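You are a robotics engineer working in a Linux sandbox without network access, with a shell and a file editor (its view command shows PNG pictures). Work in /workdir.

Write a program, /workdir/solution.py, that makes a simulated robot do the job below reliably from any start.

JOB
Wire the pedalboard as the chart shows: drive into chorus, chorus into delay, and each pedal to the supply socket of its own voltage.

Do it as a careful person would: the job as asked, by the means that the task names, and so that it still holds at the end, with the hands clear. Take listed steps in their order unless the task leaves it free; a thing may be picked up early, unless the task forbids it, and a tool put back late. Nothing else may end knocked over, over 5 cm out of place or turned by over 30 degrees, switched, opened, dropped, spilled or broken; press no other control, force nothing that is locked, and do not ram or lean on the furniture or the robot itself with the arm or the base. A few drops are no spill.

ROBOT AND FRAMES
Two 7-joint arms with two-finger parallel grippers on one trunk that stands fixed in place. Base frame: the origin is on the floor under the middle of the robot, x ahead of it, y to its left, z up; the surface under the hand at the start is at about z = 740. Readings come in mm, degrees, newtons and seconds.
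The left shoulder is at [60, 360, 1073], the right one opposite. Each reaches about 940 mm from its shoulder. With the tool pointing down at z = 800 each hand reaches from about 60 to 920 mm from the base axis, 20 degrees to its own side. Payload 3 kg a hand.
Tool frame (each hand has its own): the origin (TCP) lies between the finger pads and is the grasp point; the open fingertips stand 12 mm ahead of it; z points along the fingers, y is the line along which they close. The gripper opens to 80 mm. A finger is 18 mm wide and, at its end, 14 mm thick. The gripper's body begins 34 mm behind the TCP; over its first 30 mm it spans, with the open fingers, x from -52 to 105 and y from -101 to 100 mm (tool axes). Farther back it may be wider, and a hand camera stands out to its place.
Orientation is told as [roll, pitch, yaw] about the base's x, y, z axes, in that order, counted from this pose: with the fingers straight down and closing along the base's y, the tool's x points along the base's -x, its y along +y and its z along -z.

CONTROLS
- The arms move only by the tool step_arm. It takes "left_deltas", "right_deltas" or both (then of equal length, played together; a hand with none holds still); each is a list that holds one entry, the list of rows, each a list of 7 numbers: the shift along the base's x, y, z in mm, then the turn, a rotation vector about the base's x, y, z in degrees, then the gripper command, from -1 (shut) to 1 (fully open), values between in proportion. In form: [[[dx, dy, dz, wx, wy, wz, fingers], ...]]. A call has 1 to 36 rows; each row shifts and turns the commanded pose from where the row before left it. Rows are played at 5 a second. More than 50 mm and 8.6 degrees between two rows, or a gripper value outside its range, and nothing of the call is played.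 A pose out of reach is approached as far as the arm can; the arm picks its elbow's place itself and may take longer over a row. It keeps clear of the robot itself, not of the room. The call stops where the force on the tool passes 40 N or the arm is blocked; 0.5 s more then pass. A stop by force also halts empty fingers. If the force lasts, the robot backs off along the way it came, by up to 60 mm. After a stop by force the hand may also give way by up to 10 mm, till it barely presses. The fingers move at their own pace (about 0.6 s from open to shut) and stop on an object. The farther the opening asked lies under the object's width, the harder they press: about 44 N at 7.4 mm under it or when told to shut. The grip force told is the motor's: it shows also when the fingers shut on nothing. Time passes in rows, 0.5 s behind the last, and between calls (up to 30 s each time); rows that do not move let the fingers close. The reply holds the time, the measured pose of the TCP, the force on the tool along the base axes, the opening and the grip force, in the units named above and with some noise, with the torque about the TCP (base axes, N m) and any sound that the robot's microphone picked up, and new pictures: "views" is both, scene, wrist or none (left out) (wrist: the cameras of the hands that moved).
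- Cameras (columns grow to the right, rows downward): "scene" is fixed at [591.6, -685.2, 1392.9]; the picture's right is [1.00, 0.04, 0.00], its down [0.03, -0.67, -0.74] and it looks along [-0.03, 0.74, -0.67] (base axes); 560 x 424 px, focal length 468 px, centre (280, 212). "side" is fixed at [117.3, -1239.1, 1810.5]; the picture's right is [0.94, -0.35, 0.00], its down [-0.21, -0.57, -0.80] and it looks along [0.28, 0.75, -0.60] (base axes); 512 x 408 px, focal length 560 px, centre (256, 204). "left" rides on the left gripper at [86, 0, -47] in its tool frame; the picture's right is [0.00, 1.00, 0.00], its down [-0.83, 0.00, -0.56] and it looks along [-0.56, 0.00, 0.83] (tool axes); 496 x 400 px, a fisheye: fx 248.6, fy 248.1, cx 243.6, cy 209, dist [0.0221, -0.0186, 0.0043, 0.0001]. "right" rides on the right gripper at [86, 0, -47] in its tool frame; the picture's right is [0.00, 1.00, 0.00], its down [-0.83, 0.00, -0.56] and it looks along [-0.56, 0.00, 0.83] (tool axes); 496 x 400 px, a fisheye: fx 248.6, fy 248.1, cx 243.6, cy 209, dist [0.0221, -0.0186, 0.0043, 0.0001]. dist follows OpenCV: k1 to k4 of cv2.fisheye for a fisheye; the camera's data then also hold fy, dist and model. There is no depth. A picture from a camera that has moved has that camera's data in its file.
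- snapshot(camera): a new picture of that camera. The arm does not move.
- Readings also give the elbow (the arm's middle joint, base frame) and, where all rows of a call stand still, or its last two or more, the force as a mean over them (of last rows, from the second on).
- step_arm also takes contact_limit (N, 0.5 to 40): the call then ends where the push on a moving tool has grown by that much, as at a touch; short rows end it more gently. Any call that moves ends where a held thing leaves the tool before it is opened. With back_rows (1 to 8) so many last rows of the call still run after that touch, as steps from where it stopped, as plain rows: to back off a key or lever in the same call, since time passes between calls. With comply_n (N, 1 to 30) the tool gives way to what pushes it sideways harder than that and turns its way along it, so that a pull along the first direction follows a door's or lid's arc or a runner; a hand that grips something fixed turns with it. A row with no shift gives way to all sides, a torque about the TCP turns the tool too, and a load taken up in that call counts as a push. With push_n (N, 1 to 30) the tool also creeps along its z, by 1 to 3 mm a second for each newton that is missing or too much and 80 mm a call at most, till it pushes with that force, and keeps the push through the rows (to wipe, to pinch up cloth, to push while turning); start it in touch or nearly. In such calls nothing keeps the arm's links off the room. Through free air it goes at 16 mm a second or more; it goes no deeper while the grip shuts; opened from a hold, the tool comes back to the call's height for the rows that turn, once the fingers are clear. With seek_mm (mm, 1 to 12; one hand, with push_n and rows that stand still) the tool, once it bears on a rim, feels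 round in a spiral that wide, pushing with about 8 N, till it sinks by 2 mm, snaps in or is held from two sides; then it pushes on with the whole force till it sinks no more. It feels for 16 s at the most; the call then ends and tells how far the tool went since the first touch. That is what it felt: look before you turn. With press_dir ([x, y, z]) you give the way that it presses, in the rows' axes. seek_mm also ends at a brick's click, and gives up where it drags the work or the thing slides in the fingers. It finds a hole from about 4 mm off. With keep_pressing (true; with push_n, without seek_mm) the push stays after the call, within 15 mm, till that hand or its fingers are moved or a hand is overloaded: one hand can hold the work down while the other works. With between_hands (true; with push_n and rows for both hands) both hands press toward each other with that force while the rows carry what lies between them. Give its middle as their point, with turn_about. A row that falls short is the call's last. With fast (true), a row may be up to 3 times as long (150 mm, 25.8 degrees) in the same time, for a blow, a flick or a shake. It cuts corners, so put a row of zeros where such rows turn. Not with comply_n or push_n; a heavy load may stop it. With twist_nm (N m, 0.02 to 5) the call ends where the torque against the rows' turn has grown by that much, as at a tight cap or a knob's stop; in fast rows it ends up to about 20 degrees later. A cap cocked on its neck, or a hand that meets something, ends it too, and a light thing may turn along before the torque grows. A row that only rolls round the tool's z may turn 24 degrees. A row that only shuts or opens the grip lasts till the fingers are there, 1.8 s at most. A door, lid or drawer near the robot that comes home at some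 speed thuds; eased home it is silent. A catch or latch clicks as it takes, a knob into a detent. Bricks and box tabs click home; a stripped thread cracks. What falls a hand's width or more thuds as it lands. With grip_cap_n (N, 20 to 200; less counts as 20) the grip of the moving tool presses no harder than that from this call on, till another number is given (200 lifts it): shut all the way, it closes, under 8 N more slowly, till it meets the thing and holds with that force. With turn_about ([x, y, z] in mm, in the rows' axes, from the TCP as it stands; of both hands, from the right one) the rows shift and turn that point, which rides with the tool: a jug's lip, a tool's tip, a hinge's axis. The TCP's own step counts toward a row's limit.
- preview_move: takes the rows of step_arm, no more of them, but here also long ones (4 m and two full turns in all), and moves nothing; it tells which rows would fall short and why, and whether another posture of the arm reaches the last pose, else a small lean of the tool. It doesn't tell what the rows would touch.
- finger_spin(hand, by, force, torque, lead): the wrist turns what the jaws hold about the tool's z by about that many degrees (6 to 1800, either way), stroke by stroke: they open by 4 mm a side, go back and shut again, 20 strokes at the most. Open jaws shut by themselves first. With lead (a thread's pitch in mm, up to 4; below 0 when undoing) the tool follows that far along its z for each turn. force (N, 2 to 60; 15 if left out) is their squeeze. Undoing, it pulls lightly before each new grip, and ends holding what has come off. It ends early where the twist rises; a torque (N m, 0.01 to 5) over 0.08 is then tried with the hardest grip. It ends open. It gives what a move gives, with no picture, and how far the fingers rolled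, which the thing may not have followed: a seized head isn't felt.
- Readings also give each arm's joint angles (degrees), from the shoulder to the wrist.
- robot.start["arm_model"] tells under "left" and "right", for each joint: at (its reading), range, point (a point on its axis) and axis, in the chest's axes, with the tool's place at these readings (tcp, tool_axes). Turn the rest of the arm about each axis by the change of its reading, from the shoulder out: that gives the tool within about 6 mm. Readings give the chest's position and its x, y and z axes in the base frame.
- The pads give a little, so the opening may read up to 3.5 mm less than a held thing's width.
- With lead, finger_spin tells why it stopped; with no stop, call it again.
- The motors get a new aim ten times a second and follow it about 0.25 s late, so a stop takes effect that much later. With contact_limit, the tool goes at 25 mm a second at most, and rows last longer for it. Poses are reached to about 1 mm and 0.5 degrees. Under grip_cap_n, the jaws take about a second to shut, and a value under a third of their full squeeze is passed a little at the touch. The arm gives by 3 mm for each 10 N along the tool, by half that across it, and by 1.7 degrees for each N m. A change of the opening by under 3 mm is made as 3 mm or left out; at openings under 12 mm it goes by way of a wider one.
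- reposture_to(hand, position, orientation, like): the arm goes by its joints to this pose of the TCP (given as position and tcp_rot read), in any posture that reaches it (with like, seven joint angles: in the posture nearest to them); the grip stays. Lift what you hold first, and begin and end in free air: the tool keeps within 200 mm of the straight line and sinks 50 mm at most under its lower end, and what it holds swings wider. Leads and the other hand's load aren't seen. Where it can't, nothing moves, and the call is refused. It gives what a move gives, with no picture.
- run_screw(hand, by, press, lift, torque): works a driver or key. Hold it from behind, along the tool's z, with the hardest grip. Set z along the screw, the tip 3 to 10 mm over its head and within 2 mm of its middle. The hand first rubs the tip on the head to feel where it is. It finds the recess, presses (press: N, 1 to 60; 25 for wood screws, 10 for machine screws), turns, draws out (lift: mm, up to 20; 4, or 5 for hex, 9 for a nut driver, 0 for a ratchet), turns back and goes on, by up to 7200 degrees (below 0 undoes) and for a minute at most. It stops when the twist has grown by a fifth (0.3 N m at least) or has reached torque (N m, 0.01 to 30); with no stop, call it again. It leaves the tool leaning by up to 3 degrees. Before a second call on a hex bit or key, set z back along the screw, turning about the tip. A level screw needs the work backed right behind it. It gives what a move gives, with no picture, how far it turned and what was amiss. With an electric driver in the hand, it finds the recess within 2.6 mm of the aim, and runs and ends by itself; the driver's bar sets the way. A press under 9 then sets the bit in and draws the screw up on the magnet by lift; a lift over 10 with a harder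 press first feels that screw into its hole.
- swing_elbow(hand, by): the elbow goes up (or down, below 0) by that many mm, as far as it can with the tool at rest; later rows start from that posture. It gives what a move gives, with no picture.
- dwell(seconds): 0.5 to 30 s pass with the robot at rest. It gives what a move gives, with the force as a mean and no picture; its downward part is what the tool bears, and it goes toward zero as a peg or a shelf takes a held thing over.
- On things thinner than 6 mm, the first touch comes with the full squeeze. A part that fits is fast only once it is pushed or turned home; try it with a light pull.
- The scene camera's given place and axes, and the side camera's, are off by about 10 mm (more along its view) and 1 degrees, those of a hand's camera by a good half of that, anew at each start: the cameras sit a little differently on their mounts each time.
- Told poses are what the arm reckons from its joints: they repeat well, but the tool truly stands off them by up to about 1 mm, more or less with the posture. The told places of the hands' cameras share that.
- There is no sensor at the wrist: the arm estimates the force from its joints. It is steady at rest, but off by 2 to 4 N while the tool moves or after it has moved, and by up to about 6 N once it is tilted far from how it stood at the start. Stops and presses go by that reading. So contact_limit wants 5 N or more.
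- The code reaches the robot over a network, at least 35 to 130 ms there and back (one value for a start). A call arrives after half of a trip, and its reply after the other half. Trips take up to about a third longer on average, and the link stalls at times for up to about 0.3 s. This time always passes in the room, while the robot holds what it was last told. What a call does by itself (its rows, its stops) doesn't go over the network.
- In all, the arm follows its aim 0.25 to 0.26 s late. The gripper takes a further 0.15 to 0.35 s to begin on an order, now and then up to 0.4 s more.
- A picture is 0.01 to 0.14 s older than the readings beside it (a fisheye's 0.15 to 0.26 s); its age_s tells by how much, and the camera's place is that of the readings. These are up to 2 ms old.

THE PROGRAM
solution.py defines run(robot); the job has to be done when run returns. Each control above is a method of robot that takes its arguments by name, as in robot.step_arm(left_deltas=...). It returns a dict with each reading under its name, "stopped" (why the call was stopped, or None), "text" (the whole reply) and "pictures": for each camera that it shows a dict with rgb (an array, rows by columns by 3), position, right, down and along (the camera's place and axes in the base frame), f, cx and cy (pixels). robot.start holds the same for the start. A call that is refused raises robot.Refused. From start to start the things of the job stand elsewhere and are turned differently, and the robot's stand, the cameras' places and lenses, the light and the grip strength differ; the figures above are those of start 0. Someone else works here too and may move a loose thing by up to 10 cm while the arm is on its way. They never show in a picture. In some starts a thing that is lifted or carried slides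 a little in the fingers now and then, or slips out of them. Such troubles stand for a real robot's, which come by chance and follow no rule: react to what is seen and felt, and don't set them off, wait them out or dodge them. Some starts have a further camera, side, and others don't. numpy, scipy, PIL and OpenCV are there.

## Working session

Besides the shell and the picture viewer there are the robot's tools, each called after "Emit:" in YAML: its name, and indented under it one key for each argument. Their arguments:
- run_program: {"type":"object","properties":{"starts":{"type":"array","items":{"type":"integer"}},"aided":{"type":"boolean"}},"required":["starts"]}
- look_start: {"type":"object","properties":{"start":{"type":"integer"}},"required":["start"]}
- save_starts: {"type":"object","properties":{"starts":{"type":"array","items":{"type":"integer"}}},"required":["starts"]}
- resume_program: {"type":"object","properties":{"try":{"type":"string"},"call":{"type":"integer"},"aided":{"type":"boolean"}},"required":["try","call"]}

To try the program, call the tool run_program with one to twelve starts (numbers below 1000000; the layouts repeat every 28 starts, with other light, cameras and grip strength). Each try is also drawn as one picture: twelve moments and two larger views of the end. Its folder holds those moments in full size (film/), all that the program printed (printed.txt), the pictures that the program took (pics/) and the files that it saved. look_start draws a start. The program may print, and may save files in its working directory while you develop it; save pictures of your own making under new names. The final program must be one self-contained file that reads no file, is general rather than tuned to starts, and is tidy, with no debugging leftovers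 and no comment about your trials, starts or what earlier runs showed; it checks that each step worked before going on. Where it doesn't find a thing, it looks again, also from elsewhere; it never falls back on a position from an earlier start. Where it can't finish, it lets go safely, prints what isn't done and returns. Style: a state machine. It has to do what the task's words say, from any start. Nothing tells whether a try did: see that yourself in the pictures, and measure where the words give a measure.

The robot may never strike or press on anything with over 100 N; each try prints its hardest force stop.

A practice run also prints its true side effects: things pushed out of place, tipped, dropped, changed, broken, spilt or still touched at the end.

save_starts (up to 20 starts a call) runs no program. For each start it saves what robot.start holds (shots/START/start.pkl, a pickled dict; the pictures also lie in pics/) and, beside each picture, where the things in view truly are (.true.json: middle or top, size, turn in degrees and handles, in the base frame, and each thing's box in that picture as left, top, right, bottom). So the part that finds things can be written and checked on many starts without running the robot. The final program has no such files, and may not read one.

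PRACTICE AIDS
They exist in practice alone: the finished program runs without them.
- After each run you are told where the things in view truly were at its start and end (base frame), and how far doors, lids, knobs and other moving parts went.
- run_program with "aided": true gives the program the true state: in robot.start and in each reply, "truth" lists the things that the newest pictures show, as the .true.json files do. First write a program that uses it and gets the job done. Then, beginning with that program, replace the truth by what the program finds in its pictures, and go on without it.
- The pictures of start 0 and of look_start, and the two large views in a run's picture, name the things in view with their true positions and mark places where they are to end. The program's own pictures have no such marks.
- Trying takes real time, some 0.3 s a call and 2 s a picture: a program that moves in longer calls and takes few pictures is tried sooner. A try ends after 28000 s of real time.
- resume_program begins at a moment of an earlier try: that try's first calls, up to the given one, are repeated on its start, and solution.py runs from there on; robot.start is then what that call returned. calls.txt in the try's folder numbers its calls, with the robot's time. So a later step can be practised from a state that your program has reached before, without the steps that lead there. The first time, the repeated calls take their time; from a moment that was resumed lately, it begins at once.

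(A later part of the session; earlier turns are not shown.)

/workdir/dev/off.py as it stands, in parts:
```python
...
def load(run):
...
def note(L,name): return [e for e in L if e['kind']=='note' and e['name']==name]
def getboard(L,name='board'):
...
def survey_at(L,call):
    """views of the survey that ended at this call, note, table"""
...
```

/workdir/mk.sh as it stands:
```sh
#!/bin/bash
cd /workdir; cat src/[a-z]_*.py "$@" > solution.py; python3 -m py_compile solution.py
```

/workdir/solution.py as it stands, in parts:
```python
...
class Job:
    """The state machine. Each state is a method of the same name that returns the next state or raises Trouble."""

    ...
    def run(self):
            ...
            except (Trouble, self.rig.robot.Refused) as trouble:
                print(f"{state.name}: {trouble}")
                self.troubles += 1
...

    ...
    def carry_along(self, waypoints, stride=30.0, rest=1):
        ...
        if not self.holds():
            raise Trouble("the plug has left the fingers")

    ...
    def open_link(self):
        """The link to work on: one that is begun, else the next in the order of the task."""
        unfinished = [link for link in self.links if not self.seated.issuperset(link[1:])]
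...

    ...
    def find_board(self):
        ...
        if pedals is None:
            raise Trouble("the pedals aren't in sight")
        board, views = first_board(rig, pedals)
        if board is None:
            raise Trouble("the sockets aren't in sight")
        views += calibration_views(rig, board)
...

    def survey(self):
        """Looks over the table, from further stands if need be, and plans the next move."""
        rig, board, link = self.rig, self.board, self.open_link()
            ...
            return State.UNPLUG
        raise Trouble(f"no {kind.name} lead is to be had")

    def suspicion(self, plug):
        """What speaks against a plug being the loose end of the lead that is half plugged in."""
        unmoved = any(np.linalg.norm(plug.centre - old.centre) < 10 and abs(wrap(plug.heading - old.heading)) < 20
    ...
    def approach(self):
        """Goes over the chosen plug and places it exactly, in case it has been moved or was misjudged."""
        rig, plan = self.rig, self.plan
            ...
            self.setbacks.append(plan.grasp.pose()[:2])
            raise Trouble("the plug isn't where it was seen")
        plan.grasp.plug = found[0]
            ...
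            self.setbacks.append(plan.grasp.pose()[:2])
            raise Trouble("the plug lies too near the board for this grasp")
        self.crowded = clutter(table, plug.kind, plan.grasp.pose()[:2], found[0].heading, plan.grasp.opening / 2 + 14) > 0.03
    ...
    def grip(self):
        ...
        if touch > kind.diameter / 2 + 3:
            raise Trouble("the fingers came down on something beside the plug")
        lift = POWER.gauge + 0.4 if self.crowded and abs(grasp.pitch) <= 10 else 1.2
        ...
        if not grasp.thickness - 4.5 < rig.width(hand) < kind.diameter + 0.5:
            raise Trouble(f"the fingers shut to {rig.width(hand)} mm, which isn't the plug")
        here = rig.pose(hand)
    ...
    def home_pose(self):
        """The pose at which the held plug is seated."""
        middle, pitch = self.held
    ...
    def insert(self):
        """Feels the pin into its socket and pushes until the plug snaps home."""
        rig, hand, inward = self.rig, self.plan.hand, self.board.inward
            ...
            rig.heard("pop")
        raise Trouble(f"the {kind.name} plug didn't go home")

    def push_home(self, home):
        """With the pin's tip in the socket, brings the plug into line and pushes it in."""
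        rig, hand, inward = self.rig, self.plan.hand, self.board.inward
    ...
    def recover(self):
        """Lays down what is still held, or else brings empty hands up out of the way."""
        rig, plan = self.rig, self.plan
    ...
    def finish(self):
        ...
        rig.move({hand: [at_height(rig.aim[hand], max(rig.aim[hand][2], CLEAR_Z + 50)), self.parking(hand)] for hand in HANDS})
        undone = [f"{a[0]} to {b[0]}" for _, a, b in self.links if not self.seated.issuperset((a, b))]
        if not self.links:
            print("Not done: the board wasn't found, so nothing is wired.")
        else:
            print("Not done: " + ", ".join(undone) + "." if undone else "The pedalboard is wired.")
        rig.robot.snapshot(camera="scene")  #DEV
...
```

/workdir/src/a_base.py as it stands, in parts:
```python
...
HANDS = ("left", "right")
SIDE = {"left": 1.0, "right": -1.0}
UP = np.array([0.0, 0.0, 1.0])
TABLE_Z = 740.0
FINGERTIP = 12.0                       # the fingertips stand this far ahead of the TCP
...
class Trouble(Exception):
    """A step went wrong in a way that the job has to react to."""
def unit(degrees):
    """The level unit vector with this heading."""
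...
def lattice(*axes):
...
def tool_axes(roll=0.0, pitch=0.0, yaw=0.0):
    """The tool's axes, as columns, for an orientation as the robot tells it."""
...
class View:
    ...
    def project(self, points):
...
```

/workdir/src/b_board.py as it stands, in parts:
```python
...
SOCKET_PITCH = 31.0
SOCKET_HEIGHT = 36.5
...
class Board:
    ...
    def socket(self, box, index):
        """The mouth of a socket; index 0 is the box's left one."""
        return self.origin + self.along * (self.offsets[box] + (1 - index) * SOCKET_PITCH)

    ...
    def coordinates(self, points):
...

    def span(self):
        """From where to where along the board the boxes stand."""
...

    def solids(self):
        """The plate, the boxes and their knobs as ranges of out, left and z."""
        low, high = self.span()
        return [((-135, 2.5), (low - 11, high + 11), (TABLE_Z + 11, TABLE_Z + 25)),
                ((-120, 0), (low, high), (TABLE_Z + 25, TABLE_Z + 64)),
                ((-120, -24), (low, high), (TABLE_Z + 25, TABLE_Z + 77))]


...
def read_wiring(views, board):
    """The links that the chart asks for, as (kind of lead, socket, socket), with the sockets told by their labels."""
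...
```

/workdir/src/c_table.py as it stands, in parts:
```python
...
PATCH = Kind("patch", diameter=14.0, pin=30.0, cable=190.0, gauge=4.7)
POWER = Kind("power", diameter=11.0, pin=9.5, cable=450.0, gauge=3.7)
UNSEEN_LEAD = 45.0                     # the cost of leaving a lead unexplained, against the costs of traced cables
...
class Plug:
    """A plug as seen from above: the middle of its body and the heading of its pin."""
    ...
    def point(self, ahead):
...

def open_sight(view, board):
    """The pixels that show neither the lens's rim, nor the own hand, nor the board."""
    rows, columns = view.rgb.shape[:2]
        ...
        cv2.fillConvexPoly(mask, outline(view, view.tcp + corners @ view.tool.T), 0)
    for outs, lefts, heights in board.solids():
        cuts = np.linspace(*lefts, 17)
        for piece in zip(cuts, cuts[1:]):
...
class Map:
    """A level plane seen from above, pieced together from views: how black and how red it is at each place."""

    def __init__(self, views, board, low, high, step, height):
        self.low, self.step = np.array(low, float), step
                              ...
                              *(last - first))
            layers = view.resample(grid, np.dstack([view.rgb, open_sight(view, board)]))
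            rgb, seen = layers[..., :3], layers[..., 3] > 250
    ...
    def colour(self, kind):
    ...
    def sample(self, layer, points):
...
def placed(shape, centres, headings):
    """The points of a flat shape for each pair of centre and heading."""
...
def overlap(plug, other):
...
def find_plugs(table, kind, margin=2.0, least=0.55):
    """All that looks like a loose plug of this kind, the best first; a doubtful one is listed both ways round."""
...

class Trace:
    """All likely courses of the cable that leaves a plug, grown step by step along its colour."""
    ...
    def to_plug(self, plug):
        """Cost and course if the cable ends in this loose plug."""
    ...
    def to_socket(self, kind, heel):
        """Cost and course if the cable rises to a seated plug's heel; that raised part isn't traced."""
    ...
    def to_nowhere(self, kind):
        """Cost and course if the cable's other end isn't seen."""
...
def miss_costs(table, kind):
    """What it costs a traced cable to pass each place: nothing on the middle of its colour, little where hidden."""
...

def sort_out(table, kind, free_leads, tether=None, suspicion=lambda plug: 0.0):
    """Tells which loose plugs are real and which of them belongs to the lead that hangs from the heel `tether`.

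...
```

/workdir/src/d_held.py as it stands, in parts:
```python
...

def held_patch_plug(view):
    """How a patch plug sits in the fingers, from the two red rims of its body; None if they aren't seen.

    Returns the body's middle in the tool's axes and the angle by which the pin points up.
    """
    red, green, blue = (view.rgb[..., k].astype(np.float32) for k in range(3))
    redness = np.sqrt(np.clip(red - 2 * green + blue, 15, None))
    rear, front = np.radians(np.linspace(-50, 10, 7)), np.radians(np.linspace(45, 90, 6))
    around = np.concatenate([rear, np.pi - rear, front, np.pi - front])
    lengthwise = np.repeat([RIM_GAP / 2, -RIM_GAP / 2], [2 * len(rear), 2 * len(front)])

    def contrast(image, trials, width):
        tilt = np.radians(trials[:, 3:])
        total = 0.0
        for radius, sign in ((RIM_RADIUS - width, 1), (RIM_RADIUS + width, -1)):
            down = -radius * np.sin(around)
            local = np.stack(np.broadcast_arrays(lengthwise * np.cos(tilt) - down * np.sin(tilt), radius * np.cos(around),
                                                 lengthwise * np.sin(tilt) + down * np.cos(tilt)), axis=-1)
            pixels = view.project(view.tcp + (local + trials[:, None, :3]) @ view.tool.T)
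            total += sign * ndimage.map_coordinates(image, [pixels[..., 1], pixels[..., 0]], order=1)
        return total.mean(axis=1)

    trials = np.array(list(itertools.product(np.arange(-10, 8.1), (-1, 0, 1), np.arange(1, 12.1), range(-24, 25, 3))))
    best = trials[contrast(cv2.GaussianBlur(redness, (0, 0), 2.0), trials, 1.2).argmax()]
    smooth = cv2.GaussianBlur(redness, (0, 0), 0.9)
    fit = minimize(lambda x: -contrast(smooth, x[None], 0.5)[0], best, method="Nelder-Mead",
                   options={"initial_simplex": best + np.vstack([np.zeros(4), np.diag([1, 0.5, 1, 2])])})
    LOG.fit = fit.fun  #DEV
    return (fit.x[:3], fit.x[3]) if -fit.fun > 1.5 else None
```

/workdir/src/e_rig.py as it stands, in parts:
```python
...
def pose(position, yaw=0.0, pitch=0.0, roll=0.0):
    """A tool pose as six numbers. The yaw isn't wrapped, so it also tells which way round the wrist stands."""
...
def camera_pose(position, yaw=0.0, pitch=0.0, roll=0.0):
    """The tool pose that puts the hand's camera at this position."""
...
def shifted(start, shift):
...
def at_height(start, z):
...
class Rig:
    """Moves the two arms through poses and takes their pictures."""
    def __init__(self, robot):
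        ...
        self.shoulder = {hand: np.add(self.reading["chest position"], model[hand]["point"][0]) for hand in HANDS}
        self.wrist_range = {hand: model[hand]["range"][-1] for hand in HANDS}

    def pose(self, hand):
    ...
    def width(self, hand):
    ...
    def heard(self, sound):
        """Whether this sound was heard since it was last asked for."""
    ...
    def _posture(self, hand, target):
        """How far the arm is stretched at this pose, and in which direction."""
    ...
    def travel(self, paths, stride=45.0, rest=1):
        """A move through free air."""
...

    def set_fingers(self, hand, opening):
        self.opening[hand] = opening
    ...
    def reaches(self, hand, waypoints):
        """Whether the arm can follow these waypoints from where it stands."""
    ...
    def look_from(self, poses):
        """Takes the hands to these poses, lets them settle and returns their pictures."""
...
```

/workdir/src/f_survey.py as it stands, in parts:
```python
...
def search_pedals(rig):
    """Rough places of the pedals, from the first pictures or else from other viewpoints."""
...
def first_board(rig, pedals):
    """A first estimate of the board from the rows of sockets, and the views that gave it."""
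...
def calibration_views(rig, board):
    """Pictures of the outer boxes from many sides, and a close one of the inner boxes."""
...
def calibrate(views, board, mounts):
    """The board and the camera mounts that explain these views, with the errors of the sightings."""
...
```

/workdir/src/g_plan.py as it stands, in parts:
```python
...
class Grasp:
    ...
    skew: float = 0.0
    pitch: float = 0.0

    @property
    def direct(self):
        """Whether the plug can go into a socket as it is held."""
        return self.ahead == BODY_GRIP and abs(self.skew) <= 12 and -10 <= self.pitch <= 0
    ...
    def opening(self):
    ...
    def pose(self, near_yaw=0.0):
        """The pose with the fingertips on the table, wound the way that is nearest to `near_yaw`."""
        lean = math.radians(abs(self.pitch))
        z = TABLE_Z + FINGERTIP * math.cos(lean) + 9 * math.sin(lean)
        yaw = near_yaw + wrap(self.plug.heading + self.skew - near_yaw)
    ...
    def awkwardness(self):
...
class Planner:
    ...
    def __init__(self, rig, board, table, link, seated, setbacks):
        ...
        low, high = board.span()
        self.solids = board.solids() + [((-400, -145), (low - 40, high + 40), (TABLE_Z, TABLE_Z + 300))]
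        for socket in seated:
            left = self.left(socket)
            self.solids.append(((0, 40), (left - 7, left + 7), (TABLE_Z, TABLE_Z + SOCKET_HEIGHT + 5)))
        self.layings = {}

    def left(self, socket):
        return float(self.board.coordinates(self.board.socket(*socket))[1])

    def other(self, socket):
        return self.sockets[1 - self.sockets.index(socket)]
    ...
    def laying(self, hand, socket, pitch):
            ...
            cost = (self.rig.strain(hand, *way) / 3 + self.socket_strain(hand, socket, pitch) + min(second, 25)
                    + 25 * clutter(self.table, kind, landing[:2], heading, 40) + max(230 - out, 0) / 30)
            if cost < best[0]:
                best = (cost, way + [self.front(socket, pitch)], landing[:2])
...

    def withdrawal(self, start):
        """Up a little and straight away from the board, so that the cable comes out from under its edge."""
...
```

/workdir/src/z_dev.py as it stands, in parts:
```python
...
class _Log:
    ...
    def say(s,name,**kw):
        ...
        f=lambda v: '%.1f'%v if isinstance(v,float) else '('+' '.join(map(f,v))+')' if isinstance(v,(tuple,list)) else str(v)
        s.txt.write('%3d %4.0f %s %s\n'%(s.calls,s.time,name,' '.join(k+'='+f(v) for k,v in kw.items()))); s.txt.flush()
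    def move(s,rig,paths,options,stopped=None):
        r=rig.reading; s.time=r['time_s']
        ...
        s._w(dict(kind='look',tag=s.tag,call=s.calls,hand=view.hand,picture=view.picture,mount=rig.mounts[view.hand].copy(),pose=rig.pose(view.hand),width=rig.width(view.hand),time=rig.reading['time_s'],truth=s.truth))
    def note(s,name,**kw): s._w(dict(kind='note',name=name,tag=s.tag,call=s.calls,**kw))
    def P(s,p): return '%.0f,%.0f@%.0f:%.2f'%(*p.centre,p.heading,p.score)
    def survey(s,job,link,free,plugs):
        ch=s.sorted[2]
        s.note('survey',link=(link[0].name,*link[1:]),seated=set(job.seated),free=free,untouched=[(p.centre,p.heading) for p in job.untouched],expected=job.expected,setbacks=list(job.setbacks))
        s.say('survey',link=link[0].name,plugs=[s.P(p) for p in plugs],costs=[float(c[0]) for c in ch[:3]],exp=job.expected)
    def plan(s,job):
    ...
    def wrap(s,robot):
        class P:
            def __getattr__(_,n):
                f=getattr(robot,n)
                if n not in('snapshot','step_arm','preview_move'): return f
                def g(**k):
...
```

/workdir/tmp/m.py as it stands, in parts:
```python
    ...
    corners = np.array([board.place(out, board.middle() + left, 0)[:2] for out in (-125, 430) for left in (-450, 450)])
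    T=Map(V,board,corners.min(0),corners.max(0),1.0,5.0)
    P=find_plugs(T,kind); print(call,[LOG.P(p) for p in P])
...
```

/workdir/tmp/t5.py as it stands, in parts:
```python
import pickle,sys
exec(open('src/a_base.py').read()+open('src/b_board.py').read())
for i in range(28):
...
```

View /workdir/tmp/o.png

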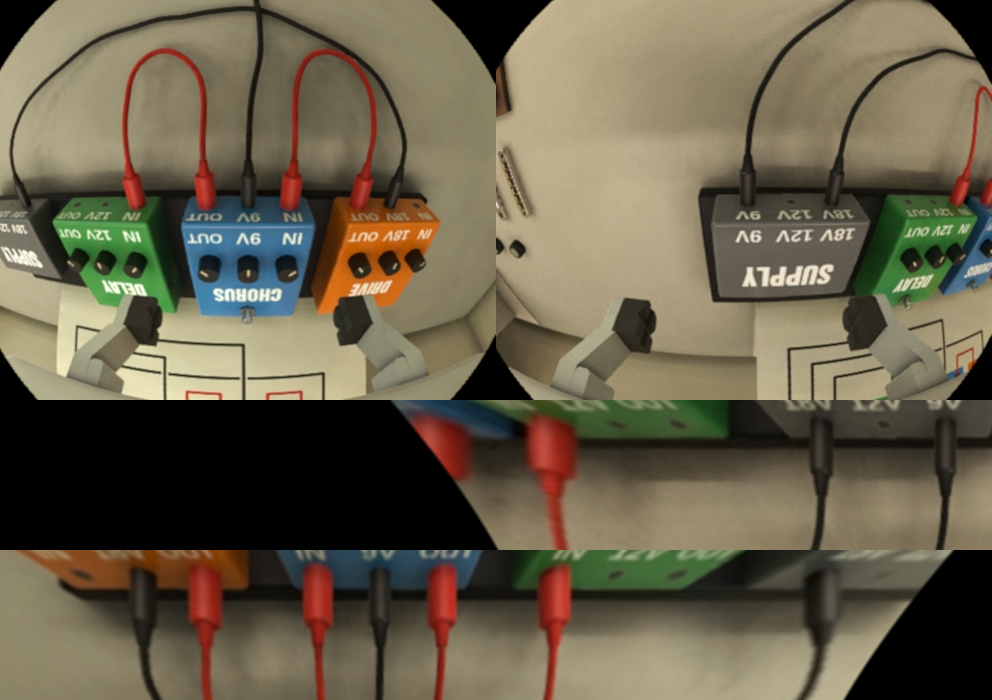

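```bash
cd /workdir && python3 - <<'E'
import re
def sub(f,a,b,n=1):
    s=open(f).read(); assert a in s,(f,a); open(f,'w').write(s.replace(a,b) if n==0 else s.replace(a,b,n))
# board
sub('src/b_board.py','''    def span(self):''','''    def left(self, socket):
        return self.offsets[socket[0]] + (1 - socket[1]) * SOCKET_PITCH

    def span(self):''')
sub('src/b_board.py','''        return self.origin + self.along * (self.offsets[box] + (1 - index) * SOCKET_PITCH)''','''        return self.origin + self.along * self.left((box, index))''')
sub('src/b_board.py','''    def solids(self):
        """The plate, the boxes and their knobs as ranges of out, left and z."""
        low, high = self.span()
        return [((-135, 2.5), (low - 11, high + 11), (TABLE_Z + 11, TABLE_Z + 25)),
                ((-120, 0), (low, high), (TABLE_Z + 25, TABLE_Z + 64)),
                ((-120, -24), (low, high), (TABLE_Z + 25, TABLE_Z + 77))]
''','''    def solids(self, seated):
        """The plate, the boxes, their knobs and the plugs in the sockets `seated`, as ranges of out, left and z."""
        low, high = self.span()
        plugs = [((0, 38), (left - 7, left + 7), (self.origin[2] - 7, self.origin[2] + 6))
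                 for left in map(self.left, seated)]
        return plugs + [((-135, 2.5), (low - 11, high + 11), (TABLE_Z + 11, TABLE_Z + 25)),
                        ((-120, 0), (low, high), (TABLE_Z + 25, TABLE_Z + 64)),
                        ((-120, -24), (low, high), (TABLE_Z + 25, TABLE_Z + 77))]
''')
# table
f='src/c_table.py'
sub(f,'''def open_sight(view, board):
    """The pixels that show neither the lens's rim, nor the own hand, nor the board."""''','''def open_sight(view, board, seated):
    """The pixels that show neither the lens's rim, nor the own hand, nor the board with its seated plugs."""''')
sub(f,'''board.solids():
        cuts = np.linspace(*lefts, 17)''','''board.solids(seated):
        cuts = np.linspace(*lefts, math.ceil(np.ptp(lefts) / 32) + 1)''')
sub(f,"def __init__(self, views, board, low, high, step, height):","def __init__(self, views, board, seated, low, high, step, height):")
sub(f,"open_sight(view, board)]","open_sight(view, board, seated)]")
sub(f,'''class Trace:''','''def without_parallax(plug, view):
    """Seen from behind or ahead, the end of a round body seems shifted lengthwise."""
    slope = (plug.centre - view.position[:2]) @ unit(plug.heading)[:2] / (view.position[2] - TABLE_Z)
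    return Plug(plug.kind, plug.point(-0.35 * plug.kind.diameter * slope), plug.heading, plug.score)


def seat_gap(level, board, kind, socket):
    """How far a plug stands out of its socket, by where its body ends on a map at that height; None if it is gone."""
    gaps, flank = np.arange(-4, kind.pin + 3, 0.5), kind.diameter / 2 - 1.3
    ends = np.array([board.place(kind.body + gap, board.left(socket), 0) for gap in gaps])
    body, behind = (level.sample(level.colour(kind), placed(lattice(way * np.arange(1, 7), (-flank, flank)), ends,
                                                            board.yaw)).mean(axis=-1) for way in (1, -1))
    step = body - behind
    LOG.step = step.max()  #DEV
    return float(gaps[step.argmax()]) if step.max() > 0.3 else None


class Trace:''')
s=open(f).read()
i=s.index('\ndef sort_out')
s=s[:i].rstrip('\n')+'''


def tethered_plug(table, kind, plugs, free_leads, heel, suspicion):
    """Which of these plugs ends the lead that hangs from the seated plug with this heel; None if that isn't clear.

    The other plugs have to be explained as the ends of `free_leads` further leads. `suspicion` is an extra cost of
    taking a plug for the tethered one.
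    """
    miss = miss_costs(table, kind)
    traces = {plug: Trace(table, miss, plug) for plug in plugs}
    doubt = {plug: 100 * (0.85 - plug.score) for plug in plugs}
    leads = {(plug,): doubt[plug] + min(traces[plug].to_nowhere(kind)[0], 35) + 14 for plug in plugs}
    for a, b in itertools.combinations(plugs, 2):
        if np.linalg.norm(a.centre - b.centre) < kind.cable + 2 * kind.heel + 25 and not overlap(a, b):
            leads[a, b] = doubt[a] + doubt[b] + min(traces[a].to_plug(b)[0], traces[b].to_plug(a)[0], 50)
    leads = sorted(((cost, ends) for ends, cost in leads.items() if cost < UNSEEN_LEAD), key=lambda lead: lead[0])

    def cheapest(count, options, taken):
        return min([count * UNSEEN_LEAD] + [
            cost + cheapest(count - 1, options[number + 1:], taken + ends)
            for number, (cost, ends) in enumerate(options if count else ())
            if not any(overlap(end, other) for end in ends for other in taken)])

    choices = [(UNSEEN_LEAD + cheapest(free_leads, leads, ()), None)]
    for plug in plugs:
        own = doubt[plug] + min(traces[plug].to_socket(kind, heel)[0], 35) + suspicion(plug)
        choices.append((own + cheapest(free_leads, leads[:40], (plug,)), plug))
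    choices.sort(key=lambda choice: choice[0])
    LOG.sorted = (plugs, leads, choices, traces)  #DEV
    least, best = choices[0]
    rivals = [cost for cost, plug in choices[1:] if not (plug and best and overlap(plug, best))]
    return best if min(rivals, default=np.inf) > least + 8 else None
'''
open(f,'w').write(s)
open('src/d_held.py','w').write('''

def held_patch_plug(view):
    """How a patch plug sits in the fingers, from the two red rims of its body; None if they aren't seen.

    Returns the body's middle in the tool's axes and the angle by which the pin points up.
    """
    red, green, blue = (view.rgb[..., k].astype(np.float32) for k in range(3))
    redness = np.maximum(np.minimum(red - green, red - 2 * green + blue), 4)
    rear, front = np.radians(np.linspace(-50, 10, 7)), np.radians(np.linspace(20, 65, 7))
    around = np.concatenate([rear, np.pi - rear, front, np.pi - front])
    lengthwise = np.repeat([1, -1], len(around) // 2) * (PATCH.body / 2 - 1.7)        # the rims are rounded

    def contrast(image, trials, width):
        tilt = np.radians(trials[:, 3:])
        total = 0.0
        for sign in (1, -1):
            radius = PATCH.diameter / 2 + 0.1 - sign * width
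            down = -radius * np.sin(around)
            local = np.stack(np.broadcast_arrays(lengthwise * np.cos(tilt) - down * np.sin(tilt), radius * np.cos(around),
                                                 lengthwise * np.sin(tilt) + down * np.cos(tilt)), axis=-1)
            pixels = view.project(view.tcp + (local + trials[:, None, :3]) @ view.tool.T)
            total += sign * ndimage.map_coordinates(image, [pixels[..., 1], pixels[..., 0]], order=1)
        return total.mean(axis=1)

    trials = lattice(range(-10, 9), (-1, 0, 1), range(1, 14), range(-27, 19, 3))
    best = trials[contrast(cv2.GaussianBlur(redness / (redness + 25), (0, 0), 2.0), trials, 1.2).argmax()]
    smooth = cv2.GaussianBlur(redness, (0, 0), 0.9)
    fit = minimize(lambda x: -contrast(smooth, x[None], 0.5)[0], best, method="Nelder-Mead",
                   options={"initial_simplex": best + np.vstack([np.zeros(4), np.diag([1, 0.5, 1, 2])])})
    LOG.fit = fit.fun  #DEV
    return (fit.x[:3] * [1, 0, 1], fit.x[3] + 1.0) if -fit.fun > 12 else None
''')
# rig
f='src/e_rig.py'
sub(f,'''self.wrist_range = {hand: model[hand]["range"][-1] for hand in HANDS}''','''self.wrist_range = {hand: sorted(SIDE[hand] * np.array(model[hand]["range"][-1])) for hand in HANDS}''')
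sub(f,'''    def set_fingers(''','''    def straighten_elbow(self, hand):
        """Brings back an elbow that has wandered to the side. The hand must be high in free air."""
        joints, aim = self.reading[hand + "_joint angles"], self.aim[hand]
        if abs(joints[2]) > 22:
            bearing = SIDE[hand] * -self._posture(hand, aim)[1]
            like = [bearing, 20, 0, joints[3], 0, 70, bearing + SIDE[hand] * aim[5]]
            LOG.say("repost", hand=hand, joints=joints)  #DEV
            try:
                self.reading = self.robot.reposture_to(hand=hand, position=aim[:3].tolist(), like=like,
                                                       orientation=aim[3:].tolist())
            except self.robot.Refused:
                self.reading = self.robot.swing_elbow(hand=hand, by=150)
            LOG.say("   ->", joints=self.reading[hand + "_joint angles"], off=self.pose(hand) - aim, t=self.reading["time_s"])  #DEV

    def set_fingers(''')
# plan
f='src/g_plan.py'
sub(f,'''        self.solids = board.solids() + [((-400, -145), (low - 40, high + 40), (TABLE_Z, TABLE_Z + 300))]
        for socket in seated:
            left = self.left(socket)
            self.solids.append(((0, 40), (left - 7, left + 7), (TABLE_Z, TABLE_Z + SOCKET_HEIGHT + 5)))
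        self.layings = {}

    def left(self, socket):
        return float(self.board.coordinates(self.board.socket(*socket))[1])
''','''        chart = ((-400, -145), (low - 40, high + 40), (TABLE_Z, TABLE_Z + 300))
        self.solids, self.left = board.solids(seated) + [chart], board.left
        self.layings = {}
''')
sub(f,'''                    + 25 * clutter(self.table, kind, landing[:2], heading, 40) + max(230 - out, 0) / 30)''','''                    + 25 * clutter(self.table, kind, landing[:2], heading, 40) + max(230 - out, 0) / 30
                    + 4 * sum(np.linalg.norm(place - landing[:2]) < 30 for place in self.setbacks))''')
sub(f,'''    def withdrawal(self, start):''','''    def regrips(self, socket, gap, lay_out):
        """Plans that take a plug which stands `gap` out of its socket, and put it back, after a new laying or at once."""
        plug = Plug(self.kind, self.board.place(self.kind.body / 2 + gap, self.left(socket), 0)[:2], self.board.yaw, 1.0)
        plans = []
        for hand, pitch in itertools.product(HANDS, (0, -10)):
            cost, way, landing = (self.laying(hand, socket, pitch) if lay_out else
                                  (self.socket_strain(hand, socket, pitch), [self.front(socket, pitch)], None))
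            grasp = Grasp(plug, pitch=pitch, raised=SOCKET_HEIGHT - self.kind.diameter / 2)
            plans.append(Plan(cost + grasp.awkwardness(), hand, grasp, self.board.yaw, way, socket, landing))
        return sorted((plan for plan in plans if np.isfinite(plan.cost)), key=lambda plan: plan.cost)

    def withdrawal(self, start):''')
sub(f,'''    pitch: float = 0.0

    @property
    def direct''','''    pitch: float = 0.0
    raised: float = 0.0                # how far above the table the plug is

    @property
    def direct''')
sub(f,"z = TABLE_Z + FINGERTIP * math.cos(lean)","z = TABLE_Z + self.raised + FINGERTIP * math.cos(lean)")
sub(f,'''"""The pose with the fingertips on the table,''','''"""The pose with the fingertips level with the plug's underside,''')
E
cat > src/h_job.py <<'E'


# ---------------------------------------------------------------- the job

# Camera stands over the table, as distance in front of the boxes, height, pitch and shifts along them.
SURVEY_STANDS = ((165, 290, 18, (-115, 115)), (270, 290, 25, (-60, 170)), (110, 250, 5, (-170, 60)))
MOST_ROUNDS = 60                       # of looking at the table and acting
MOST_TROUBLES = 14                     # without a further plug seated


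class State(enum.Enum):
    FIND_BOARD = enum.auto()
    SURVEY = enum.auto()
    APPROACH = enum.auto()
    GRIP = enum.auto()
    CARRY = enum.auto()
    INSERT = enum.auto()
    RELEASE = enum.auto()
    SET_DOWN = enum.auto()
    UNPLUG = enum.auto()
    RECOVER = enum.auto()
    CHECK_SOCKETS = enum.auto()
    FINISH = enum.auto()
    DONE = enum.auto()


class Job:
    """The state machine. Each state is a method of the same name that returns the next state or raises Trouble."""

    def __init__(self, robot):
        self.rig = Rig(robot)
        self.board, self.links = None, []
        self.seated = set()                # sockets that hold their plug
        self.planner = self.plan = None
        self.held = None                   # the held plug's middle in tool axes, and the pitch that makes it level
        self.untouched = []                # the plugs as they lay before the present lead was hoisted
        self.expected = None               # where that lead's loose plug should lie
        self.setbacks = []                 # places where a grasp came to nothing
        self.rounds = self.troubles = 0

    def run(self):
        state = State.FIND_BOARD
        while state is not State.DONE:
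            LOG.tag = state.name.lower()  #DEV
            try:
                state = getattr(self, state.name.lower())()
            except (Trouble, self.rig.robot.Refused) as trouble:
                print(f"{state.name}: {trouble}")
                LOG.say("TROUBLE", what=str(trouble)[:150])  #DEV
                self.troubles += 1
                state = State.FINISH if self.troubles > MOST_TROUBLES + 3 else State.RECOVER

    # ---- helpers

    def parking(self, hand):
        return pose([400, (self.board.origin[1] if self.board else 0) + SIDE[hand] * 450, 1080])

    def holds(self):
        return self.held is not None and self.rig.width(self.plan.hand) > self.plan.grasp.thickness - 4.5

    def carry_along(self, waypoints, stride=30.0, rest=1):
        self.rig.travel({self.plan.hand: waypoints}, stride, rest)
        if not self.holds():
            raise Trouble("the plug has left the fingers")

    def descend(self, target):
        """Lowers the hand to a pose, the last part by feel. Returns how far above it the hand was stopped."""
        rig, hand = self.rig, self.plan.hand
        rig.travel({hand: [shifted(target, 14 * UP)]}, stride=25)
        if not rig.move({hand: [target]}, stride=2, rest=2, contact_limit=6):
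            return 0.0
        rig.travel({hand: [shifted(rig.pose(hand), 0.6 * UP)]})
        return rig.aim[hand][2] - target[2]

    def shut_on_plug(self):
        rig, hand, grasp = self.rig, self.plan.hand, self.plan.grasp
        kind = grasp.plug.kind
        rig.set_fingers(hand, 0.0)
        if not grasp.thickness - 4.5 < rig.width(hand) < kind.diameter + 0.5:
            raise Trouble(f"the fingers shut to {rig.width(hand)} mm, which isn't the plug")
        here = rig.pose(hand)
        middle = np.array([*grasp.plug.centre, TABLE_Z + grasp.raised + kind.diameter / 2])
        self.held = ((middle - here[:3]) @ tool_axes(*here[3:]) * [1, 0, 1], grasp.pitch)

    def open_link(self):
        """The link to work on: one that is begun, else the next in the order of the task."""
        unfinished = [link for link in self.links if not self.seated.issuperset(link[1:])]
        return max(unfinished, key=lambda link: len(self.seated.intersection(link[1:])), default=None)

    def adopt(self, plans):
        """Takes the first of these plans that the arm can follow while the other one is parked."""
        for plan in itertools.islice(plans, 8):
            idle = HANDS[1 - HANDS.index(plan.hand)]
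            if np.abs(self.rig.aim[idle] - self.parking(idle)).max() > 5:
                self.rig.travel({idle: [self.parking(idle)]})
            start = plan.grasp.pose(plan.yaw)
            way = [at_height(start, CLEAR_Z + 50), start, *self.planner.withdrawal(start), *plan.way]
            if self.rig.reaches(plan.hand, way):
                self.plan = plan
                LOG.plan(self)  #DEV
                return True
        return False

    def suspicion(self, plug):
        """What speaks against a plug being the loose end of the lead that is half plugged in."""
        unmoved = any(np.linalg.norm(plug.centre - old.centre) < 10 and abs(wrap(plug.heading - old.heading)) < 20
                      for old in self.untouched)
        return 15 * unmoved + (0 if self.expected is None else min(np.linalg.norm(plug.centre - self.expected) / 25, 10))

    # ---- states

    def find_board(self):
        rig = self.rig
        pedals = search_pedals(rig)
        if pedals is None:
            raise Trouble("the pedals aren't in sight")
        board, views = first_board(rig, pedals)
        if board is None:
            raise Trouble("the sockets aren't in sight")
        views += calibration_views(rig, board)
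        board, rig.mounts, _ = calibrate(views, board, rig.mounts)
        LOG.note("board", board=vars(board), mounts=rig.mounts, err=_)  #DEV
        self.links = read_wiring(views, board)
        self.board = board
        return State.SURVEY

    def survey(self):
        """Looks over the table, from further stands if need be, and plans the next move."""
        rig, board, link = self.rig, self.board, self.open_link()
        self.rounds += 1
        if self.rounds > MOST_ROUNDS or self.troubles > MOST_TROUBLES:
            return State.FINISH
        if LOG.enough():  #DEV
            return State.FINISH  #DEV
        if rig.heard("pop") or link is None:
            return State.CHECK_SOCKETS
        kind, views = link[0], []
        free_leads = sum(other[0] is kind and not self.seated.intersection(other[1:]) for other in self.links)
        corners = np.array([board.place(out, board.middle() + left, 0)[:2] for out in (-125, 430) for left in (-450, 450)])
        rig.opening = {hand: 80.0 for hand in HANDS}
        for out, height, pitch, shifts in SURVEY_STANDS:
            for shift in shifts[::-1] if self.plan and self.plan.hand == "right" else shifts:
                views += rig.look_from({hand: camera_pose(board.place(out, board.middle() + shift + SIDE[hand] * 230,
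                                                                      TABLE_Z + height), board.yaw, pitch)
                                        for hand in HANDS})
            for hand in HANDS:
                rig.straighten_elbow(hand)
            table = Map(views, board, self.seated, corners.min(axis=0), corners.max(axis=0), 1.0, 5.0)
            self.planner = planner = Planner(rig, board, table, link, self.seated, self.setbacks)
            plugs = find_plugs(table, kind)
            if planner.anchor:
                heel = board.socket(*planner.anchor) - (kind.body + kind.relief) * board.inward
                wanted = list(filter(None, [tethered_plug(table, kind, plugs, free_leads, heel, self.suspicion)]))
            else:
                wanted = self.untouched = [plug for plug in plugs if plug.score > 0.7]
            LOG.survey(self, link, free_leads, plugs, wanted)  #DEV
            if self.adopt(planner.plans(wanted)):
                return State.APPROACH
        if planner.anchor and self.adopt(planner.regrips(planner.anchor, 0.0, lay_out=True)):
            self.untouched = plugs
            self.setbacks.append(self.plan.landing)
            return State.UNPLUG
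        raise Trouble(f"no {kind.name} lead is to be had")

    def approach(self):
        """Goes over the chosen plug and places it exactly, in case it has been moved or was misjudged."""
        rig, plan, grasp = self.rig, self.plan, self.plan.grasp
        plug, above = grasp.plug, at_height(grasp.pose(plan.yaw), CLEAR_Z)
        above[4] = min(above[4], 15)
        self.setbacks.append(above[:2])
        rig.travel({plan.hand: [at_height(above, CLEAR_Z + 50), above]}, rest=4)
        view = rig.look(plan.hand)
        table = Map([view], self.board, self.seated, plug.centre - 75, plug.centre + 75, 0.5, plug.kind.diameter / 2)
        found = [without_parallax(seen, view) for seen in find_plugs(table, plug.kind, margin=1.2, least=0.65)]
        found = [seen for seen in found if np.linalg.norm(seen.centre - plug.centre) < 14]
        LOG.close(self, found)  #DEV
        found = [seen for seen in found
                 if seen.score > found[0].score - 0.05 and abs(wrap(seen.heading - plug.heading)) < 25]
        if not found:
            raise Trouble("the plug isn't where it was seen")
        grasp.plug = found[0]
        if self.planner.clearance(grasp.pose(), grasp.opening) < 3:
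            raise Trouble("the plug lies too near the board for this grasp")
        grasp.crowded = clutter(table, plug.kind, grasp.pose()[:2], grasp.plug.heading, grasp.opening / 2 + 14) > 0.03
        return State.GRIP

    def grip(self):
        """Shuts the fingers just above the table, or just above any cable that lies beside the plug."""
        rig, plan, grasp = self.rig, self.plan, self.plan.grasp
        spare = POWER.gauge + 0.4 if grasp.crowded and abs(grasp.pitch) <= 10 else 1.0
        target = shifted(grasp.pose(plan.yaw), spare * UP)
        rig.opening[plan.hand] = grasp.opening
        rig.travel({plan.hand: [at_height(target, CLEAR_Z - 5)]})
        short = self.descend(target)
        LOG.say("grip", short=short, crowded=grasp.crowded, dz=rig.pose(plan.hand)[2] - target[2])  #DEV
        if spare + short > grasp.plug.kind.diameter / 2 + 3:
            raise Trouble("the fingers came down on something beside the plug")
        self.shut_on_plug()
        return State.CARRY

    def unplug(self):
        """Takes a plug that is in a socket and draws it out."""
        rig, plan, grasp = self.rig, self.plan, self.plan.grasp
        target = grasp.pose(plan.yaw)
        rig.opening[plan.hand] = grasp.plug.kind.diameter + 8
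        rig.travel({plan.hand: [at_height(target, CLEAR_Z + 50), at_height(target, CARRY_Z)]}, rest=3)
        if self.descend(target) > 4:
            raise Trouble("the fingers came down on something beside the socket")
        self.shut_on_plug()
        self.seated.discard(plan.socket)
        self.carry_along([shifted(target, -(grasp.plug.kind.pin + 14) * self.board.inward)], stride=4, rest=3)
        rig.heard("pop")
        return State.INSERT if plan.landing is None else State.CARRY

    def carry(self):
        plan = self.plan
        way = self.planner.withdrawal(self.rig.aim[plan.hand])
        if plan.socket is None:
            self.carry_along(way)
            return State.SET_DOWN
        if plan.landing is None:
            self.carry_along(way + plan.way, rest=4)
        else:
            self.carry_along(way + plan.way[:1], stride=35, rest=4)
            self.expected = plan.landing
            self.carry_along(plan.way[1:], rest=4)
        return State.INSERT

    def home_pose(self):
        """The pose at which the held plug is seated."""
        middle, pitch = self.held
        place = self.board.socket(*self.plan.socket) - self.plan.grasp.plug.kind.body / 2 * self.board.inward
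        return pose(place - tool_axes(0, pitch, self.board.yaw) @ middle, self.board.yaw, pitch)

    def insert(self):
        """Feels the pin into its socket and pushes until the plug snaps home."""
        rig, hand, inward = self.rig, self.plan.hand, self.board.inward
        kind = self.plan.grasp.plug.kind
        for search in (5, 8):
            if kind is PATCH:
                measured = held_patch_plug(rig.look(hand))
                LOG.say("held", guess=self.held, measured=measured, fit=LOG.fit)  #DEV
                self.held = measured or self.held
            if not (-22 < self.held[1] < 10 and self.held[0][0] < 3.5):
                raise Trouble("the plug sits badly in the fingers")
            home = self.home_pose()
            ready = shifted(home, -(kind.pin + 6) * inward)
            self.carry_along([at_height(ready, rig.aim[hand][2]), ready], stride=12)
            rig.heard("snap")
            rig.move({hand: []}, rest=4, push_n=20, seek_mm=search, press_dir=inward.tolist())
            seated, short = rig.heard("snap"), (home - rig.pose(hand))[:3] @ inward
            LOG.say("seek", off=rig.pose(hand) - home, snap=seated, w=rig.width(hand))  #DEV
            if not seated and self.holds() and short < kind.pin - 5:
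                self.push_home(home)
                seated, short = rig.heard("snap"), (home - rig.pose(hand))[:3] @ inward
                LOG.say("push", off=rig.pose(hand) - home, snap=seated, w=rig.width(hand))  #DEV
            if seated and short < 7:
                return State.RELEASE
            back = shifted(rig.pose(hand), (short - kind.pin - 12) * inward)
            self.carry_along([back, at_height(back, CARRY_Z)], stride=8, rest=4)
            rig.heard("pop")
        raise Trouble(f"the {kind.name} plug didn't go home")

    def push_home(self, home):
        """With the pin's tip in the socket, brings the plug into line and pushes it in."""
        rig, hand, inward = self.rig, self.plan.hand, self.board.inward
        here = rig.pose(hand)
        short = (home - here)[:3] @ inward
        if short > 20:
            straight = shifted(home, -short * inward)
            straight[4] = here[4] - math.degrees((here[2] - home[2]) / (short + 18))
            rig.move({hand: [straight]}, stride=2)
            here = straight
        rig.move({hand: [shifted(here, (short + 9) * inward)]}, stride=3, contact_limit=28)
        rig.move({hand: [shifted(rig.pose(hand), -0.5 * inward)]})

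    def release(self):
        rig, plan = self.rig, self.plan
        self.seated.add(plan.socket)
        self.held = None
        if not plan.grasp.raised:
            self.troubles, self.setbacks = 0, []
        rig.set_fingers(plan.hand, plan.grasp.plug.kind.diameter + 6)
        rig.travel({plan.hand: [at_height(shifted(rig.aim[plan.hand], -3 * self.board.inward), CLEAR_Z)]}, stride=15)
        return State.SURVEY

    def set_down(self):
        rig, plan = self.rig, self.plan
        self.carry_along(plan.way[:1])
        self.descend(shifted(plan.way[1], 2 * UP))
        self.held, self.expected = None, plan.way[1][:2]
        rig.set_fingers(plan.hand, plan.grasp.opening)
        rig.travel({plan.hand: [at_height(rig.aim[plan.hand], CLEAR_Z)]}, stride=25)
        return State.SURVEY

    def recover(self):
        """Lays down what is still held, or else brings empty hands up out of the way."""
        rig, plan = self.rig, self.plan
        if self.holds() and plan.socket is not None:
            plan.socket = None
            target = self.planner.resting_place(plan.hand, plan.grasp, rig.aim[plan.hand])
            if target is not None:
                plan.way = [at_height(target, CARRY_Z), target]
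                return State.SET_DOWN
        self.held = None
        for hand in HANDS:
            if rig.opening[hand] < 1:
                rig.set_fingers(hand, rig.width(hand) + 8)
                self.expected = rig.pose(hand)[:2]
            if rig.aim[hand][2] < CLEAR_Z:
                rig.move({hand: [at_height(rig.aim[hand], CLEAR_Z + 10)]}, stride=20)
        return State.SURVEY if self.board else State.FIND_BOARD

    def check_sockets(self):
        """Looks at all seated plugs from above. One that stands out is put in again, one that is gone is fetched."""
        rig, board = self.rig, self.board
        rig.opening = {hand: 80.0 for hand in HANDS}
        views = rig.look_from({hand: camera_pose(board.place(90, board.middle() + SIDE[hand] * 155, TABLE_Z + 200),
                                                 board.yaw) for hand in HANDS})
        corners = np.array([board.place(out, board.middle() + left, 0)[:2] for out in (-10, 90) for left in (-260, 260)])
        level = Map(views, board, (), corners.min(axis=0), corners.max(axis=0), 0.5, board.origin[2] - TABLE_Z)
        gaps = {(link, socket): seat_gap(level, board, link[0], socket)
                for link in self.links for socket in link[1:] if socket in self.seated}
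        LOG.say("gaps", gaps=list(gaps.values()))  #DEV
        for (_, socket), gap in gaps.items():
            if gap is None:
                self.seated.discard(socket)
                self.untouched, self.expected = [], None
        for (link, socket), gap in gaps.items():
            if gap is not None and gap > 3.5:
                self.planner = Planner(rig, board, level, link, self.seated, [])
                if self.adopt(self.planner.regrips(socket, gap, lay_out=False)):
                    return State.UNPLUG
        return State.SURVEY if self.open_link() else State.FINISH

    def finish(self):
        rig = self.rig
        rig.opening = {hand: 80.0 for hand in HANDS}
        rig.move({hand: [at_height(rig.aim[hand], max(rig.aim[hand][2], CLEAR_Z + 50)), self.parking(hand)]
                  for hand in HANDS})
        undone = [f"{a[0]} to {b[0]}" for _, a, b in self.links if not self.seated.issuperset((a, b))]
        if not self.links:
            print("Not done: the board wasn't found, so nothing is wired.")
        else:
            print("Not done: " + ", ".join(undone) + "." if undone else "The pedalboard is wired.")
        return State.DONE


def run(robot):
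    robot = LOG.wrap(robot)  #DEV
    Job(robot).run()
    LOG.end()  #DEV
E
python3 - <<'E'
def sub(f,a,b,n=1):
    s=open(f).read(); assert a in s,(f,a); open(f,'w').write(s.replace(a,b) if n==0 else s.replace(a,b,n))
sub('/workdir/src/g_plan.py',"    raised: float = 0.0                # how far above the table the plug is\n","    raised: float = 0.0                # how far above the table the plug is\n    crowded: bool = False              # whether a cable lies where a finger comes down\n")
f='/workdir/src/z_dev.py'
sub(f,"s.txt.write('%3d %4.0f %s %s\\n'%(s.calls,s.time,name,","s.txt.write('%3d %4.0f %4.0f %s %s\\n'%(s.calls,s.time,time.time()-s.t0,name,")
sub(f,"def survey(s,job,link,free,plugs):\n        ch=s.sorted[2]","def enough(s): return s.time>800 or s.calls>480\n    def survey(s,job,link,free,plugs,wanted):\n        ch=s.sorted[2] if job.planner.anchor else []")
sub(f,"plugs=[s.P(p) for p in plugs],costs","n=len(plugs),plugs=[s.P(p) for p in wanted],costs")
sub(f,"def __getattr__(_,n):","def __getattr__(_,n):")
sub(f,"('snapshot','step_arm','preview_move')","('snapshot','step_arm','preview_move','reposture_to','swing_elbow')")
sub(f,"    def note(s,name,**kw): s._w(dict(kind='note',name=name,tag=s.tag,call=s.calls,**kw))","""    def note(s,name,**kw):
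        s._w(dict(kind='note',name=name,tag=s.tag,call=s.calls,**kw))
        if name=='preview' and 'short' in kw['text']: s.say('preview',t=kw['text'][:110])""")
sub('/workdir/tmp/m.py',"Map(V,board,","Map(V,board,n['seated'],")
E
./mk.sh; cat > tmp/a7.py <<'E'
exec(open('/workdir/dev/off.py').read())
for e,m,t in pickle.load(open('tmp/held.pkl','rb')):
    r=held_patch_plug(views([e])[0]); print(r and (r[0]-m,round(r[1]-t,1)),round(LOG.fit,1),end=' | ')
print()
L=load('016_start1'); board,_=getboard(L)
links=[(PATCH,('drive',2),('chorus',0)),(PATCH,('chorus',2),('delay',0)),(POWER,('drive',1),('supply',0)),(POWER,('chorus',1),('supply',2)),(POWER,('delay',1),('supply',1))]
for v in views(L,['release']):
    corners = np.array([board.place(out, board.middle() + left, 0)[:2] for out in (-10, 90) for left in (-260, 260)])
    T=Map([v],board,(),corners.min(0),corners.max(0),0.5,36.5)
    print([(seat_gap(T,board,l[0],s),round(float(LOG.step),2)) for l in links for s in l[1:] if abs(board.socket(*s)[1]-v.position[1])<140])
for run in ('016_start1','016_start2'):
  L=load(run)
  for n in note(L,'survey'):
    if n['call']>(200 if run[-1]=='1' else 620): break
    board,V,n=survey_at(L,n['call']); kind=PATCH if n['link'][0]=='patch' else POWER
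    anchor=[s for s in n['link'][1:] if s in n['seated']]
    if not anchor: continue
    corners = np.array([board.place(out, board.middle() + left, 0)[:2] for out in (-125, 430) for left in (-450, 450)])
    T=Map(V,board,n['seated'],corners.min(0),corners.max(0),1.0,5.0); P=find_plugs(T,kind)
    p=tethered_plug(T,kind,P,n['free'],board.socket(*anchor[0])-37*board.inward,lambda p:0)
    print(n['call'],len(P),p and LOG.P(p),[round(c[0]) for c in LOG.sorted[2][:3]])
E
python3 tmp/a7.py
```

```text
(array([ 0.8, -0.4, -1.1]), np.float64(0.1)) -25.6 | (array([-0.7, -0.4, -0.1]), np.float64(1.1)) -30.4 | (array([-0.3, -0.1, -0.5]), np.float64(-0.3)) -29.3 | (array([-0. ,  0.6, -0.3]), np.float64(-0.6)) -27.6 | (array([ 0.9, -0.6, -1.3]), np.float64(-0.8)) -22.9 | (array([ 2.2,  0.6, -1.6]), np.float64(0.3)) -26.2 | (array([-1.1, -0.4,  0.1]), np.float64(0.3)) -28.0 | (array([ 1.1,  0.3, -1.3]), np.float64(0.1)) -28.4 | (array([ 0.2,  0.2, -0.5]), np.float64(0.4)) -26.9 | (array([ 0.3,  0.2, -1. ]), np.float64(-1.1)) -26.6 | (array([ 0.8,  0.6, -1.4]), np.float64(-0.9)) -27.7 | (array([ 0.4, -0.1, -0.7]), np.float64(-0.2)) -26.6 | (array([-7.4,  0.2,  5.4]), np.float64(8.1)) -24.2 | (array([-1.5, -0.5,  1. ]), np.float64(3.8)) -29.5 | 
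[(-1.0, 0.94), (None, 0.0), (None, 0.0), (None, 0.0), (None, 0.0)]
[(-0.5, 0.9), (-1.0, 0.95), (None, 0.0), (3.5, 0.49), (None, 0.0), (None, 0.0)]
[(1.0, 0.82), (-0.5, 0.91), (-0.5, 0.95), (None, 0.0), (None, 0.0), (None, 0.0)]
[(-0.5, 0.89), (-1.0, 0.92), (-1.5, 0.96), (None, 0.0), (None, 0.0), (None, 0.0)]
[(-0.5, 0.93), (0.0, 0.9), (-1.0, 0.87), (None, 0.0)]
[(1.0, 0.84), (-1.5, 0.95), (None, 0.0), (None, 0.0), (None, 0.0)]
[(0.0, 0.9), (-1.0, 0.91), (-1.0, 0.93), (-0.5, 0.93), (1.5, 0.87), (-1.5, 0.9), (None, 0.0)]
[(-1.0, 0.92), (-1.5, 0.92), (None, 0.0)]
60 3 487,219@178:0.99 [-27, 25, 30]
105 1 496,55@-151:0.97 [-8, 45]
149 8 458,-56@-71:0.90 [-43, -29, 3]
192 7 389,-136@-118:0.89 [-23, 11, 18]
83 3 604,-99@-88:1.00 [-27, 4, 4]
106 3 556,-49@-95:1.00 [-28, 2, 3]
522 1 536,-78@-120:0.96 [-8, 45]
552 1 562,-140@-115:1.00 [-11, 45]
570 1 565,-141@-119:1.00 [-10, 45]
588 1 562,-140@-116:0.97 [-10, 45]
616 3 583,-168@-100:1.00 [-12, 37, 45]
```

```bash
cd /workdir && python3 - <<'E'
def sub(f,a,b,n=1):
    s=open(f).read(); assert a in s,(f,a); open(f,'w').write(s.replace(a,b) if n==0 else s.replace(a,b,n))
sub('src/c_table.py',"if step.max() > 0.3 else","if step.max() > 0.55 else")
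sub('src/h_job.py',"Planner(rig, board, level, link, self.seated, [])","Planner(rig, board, level, link, self.seated - {socket}, [])")
sub('src/h_job.py','''        self.shut_on_plug()
        self.seated.discard(plan.socket)
''','''        self.seated.discard(plan.socket)
        self.shut_on_plug()
''')
E
./mk.sh
```

```text
(no output)
```

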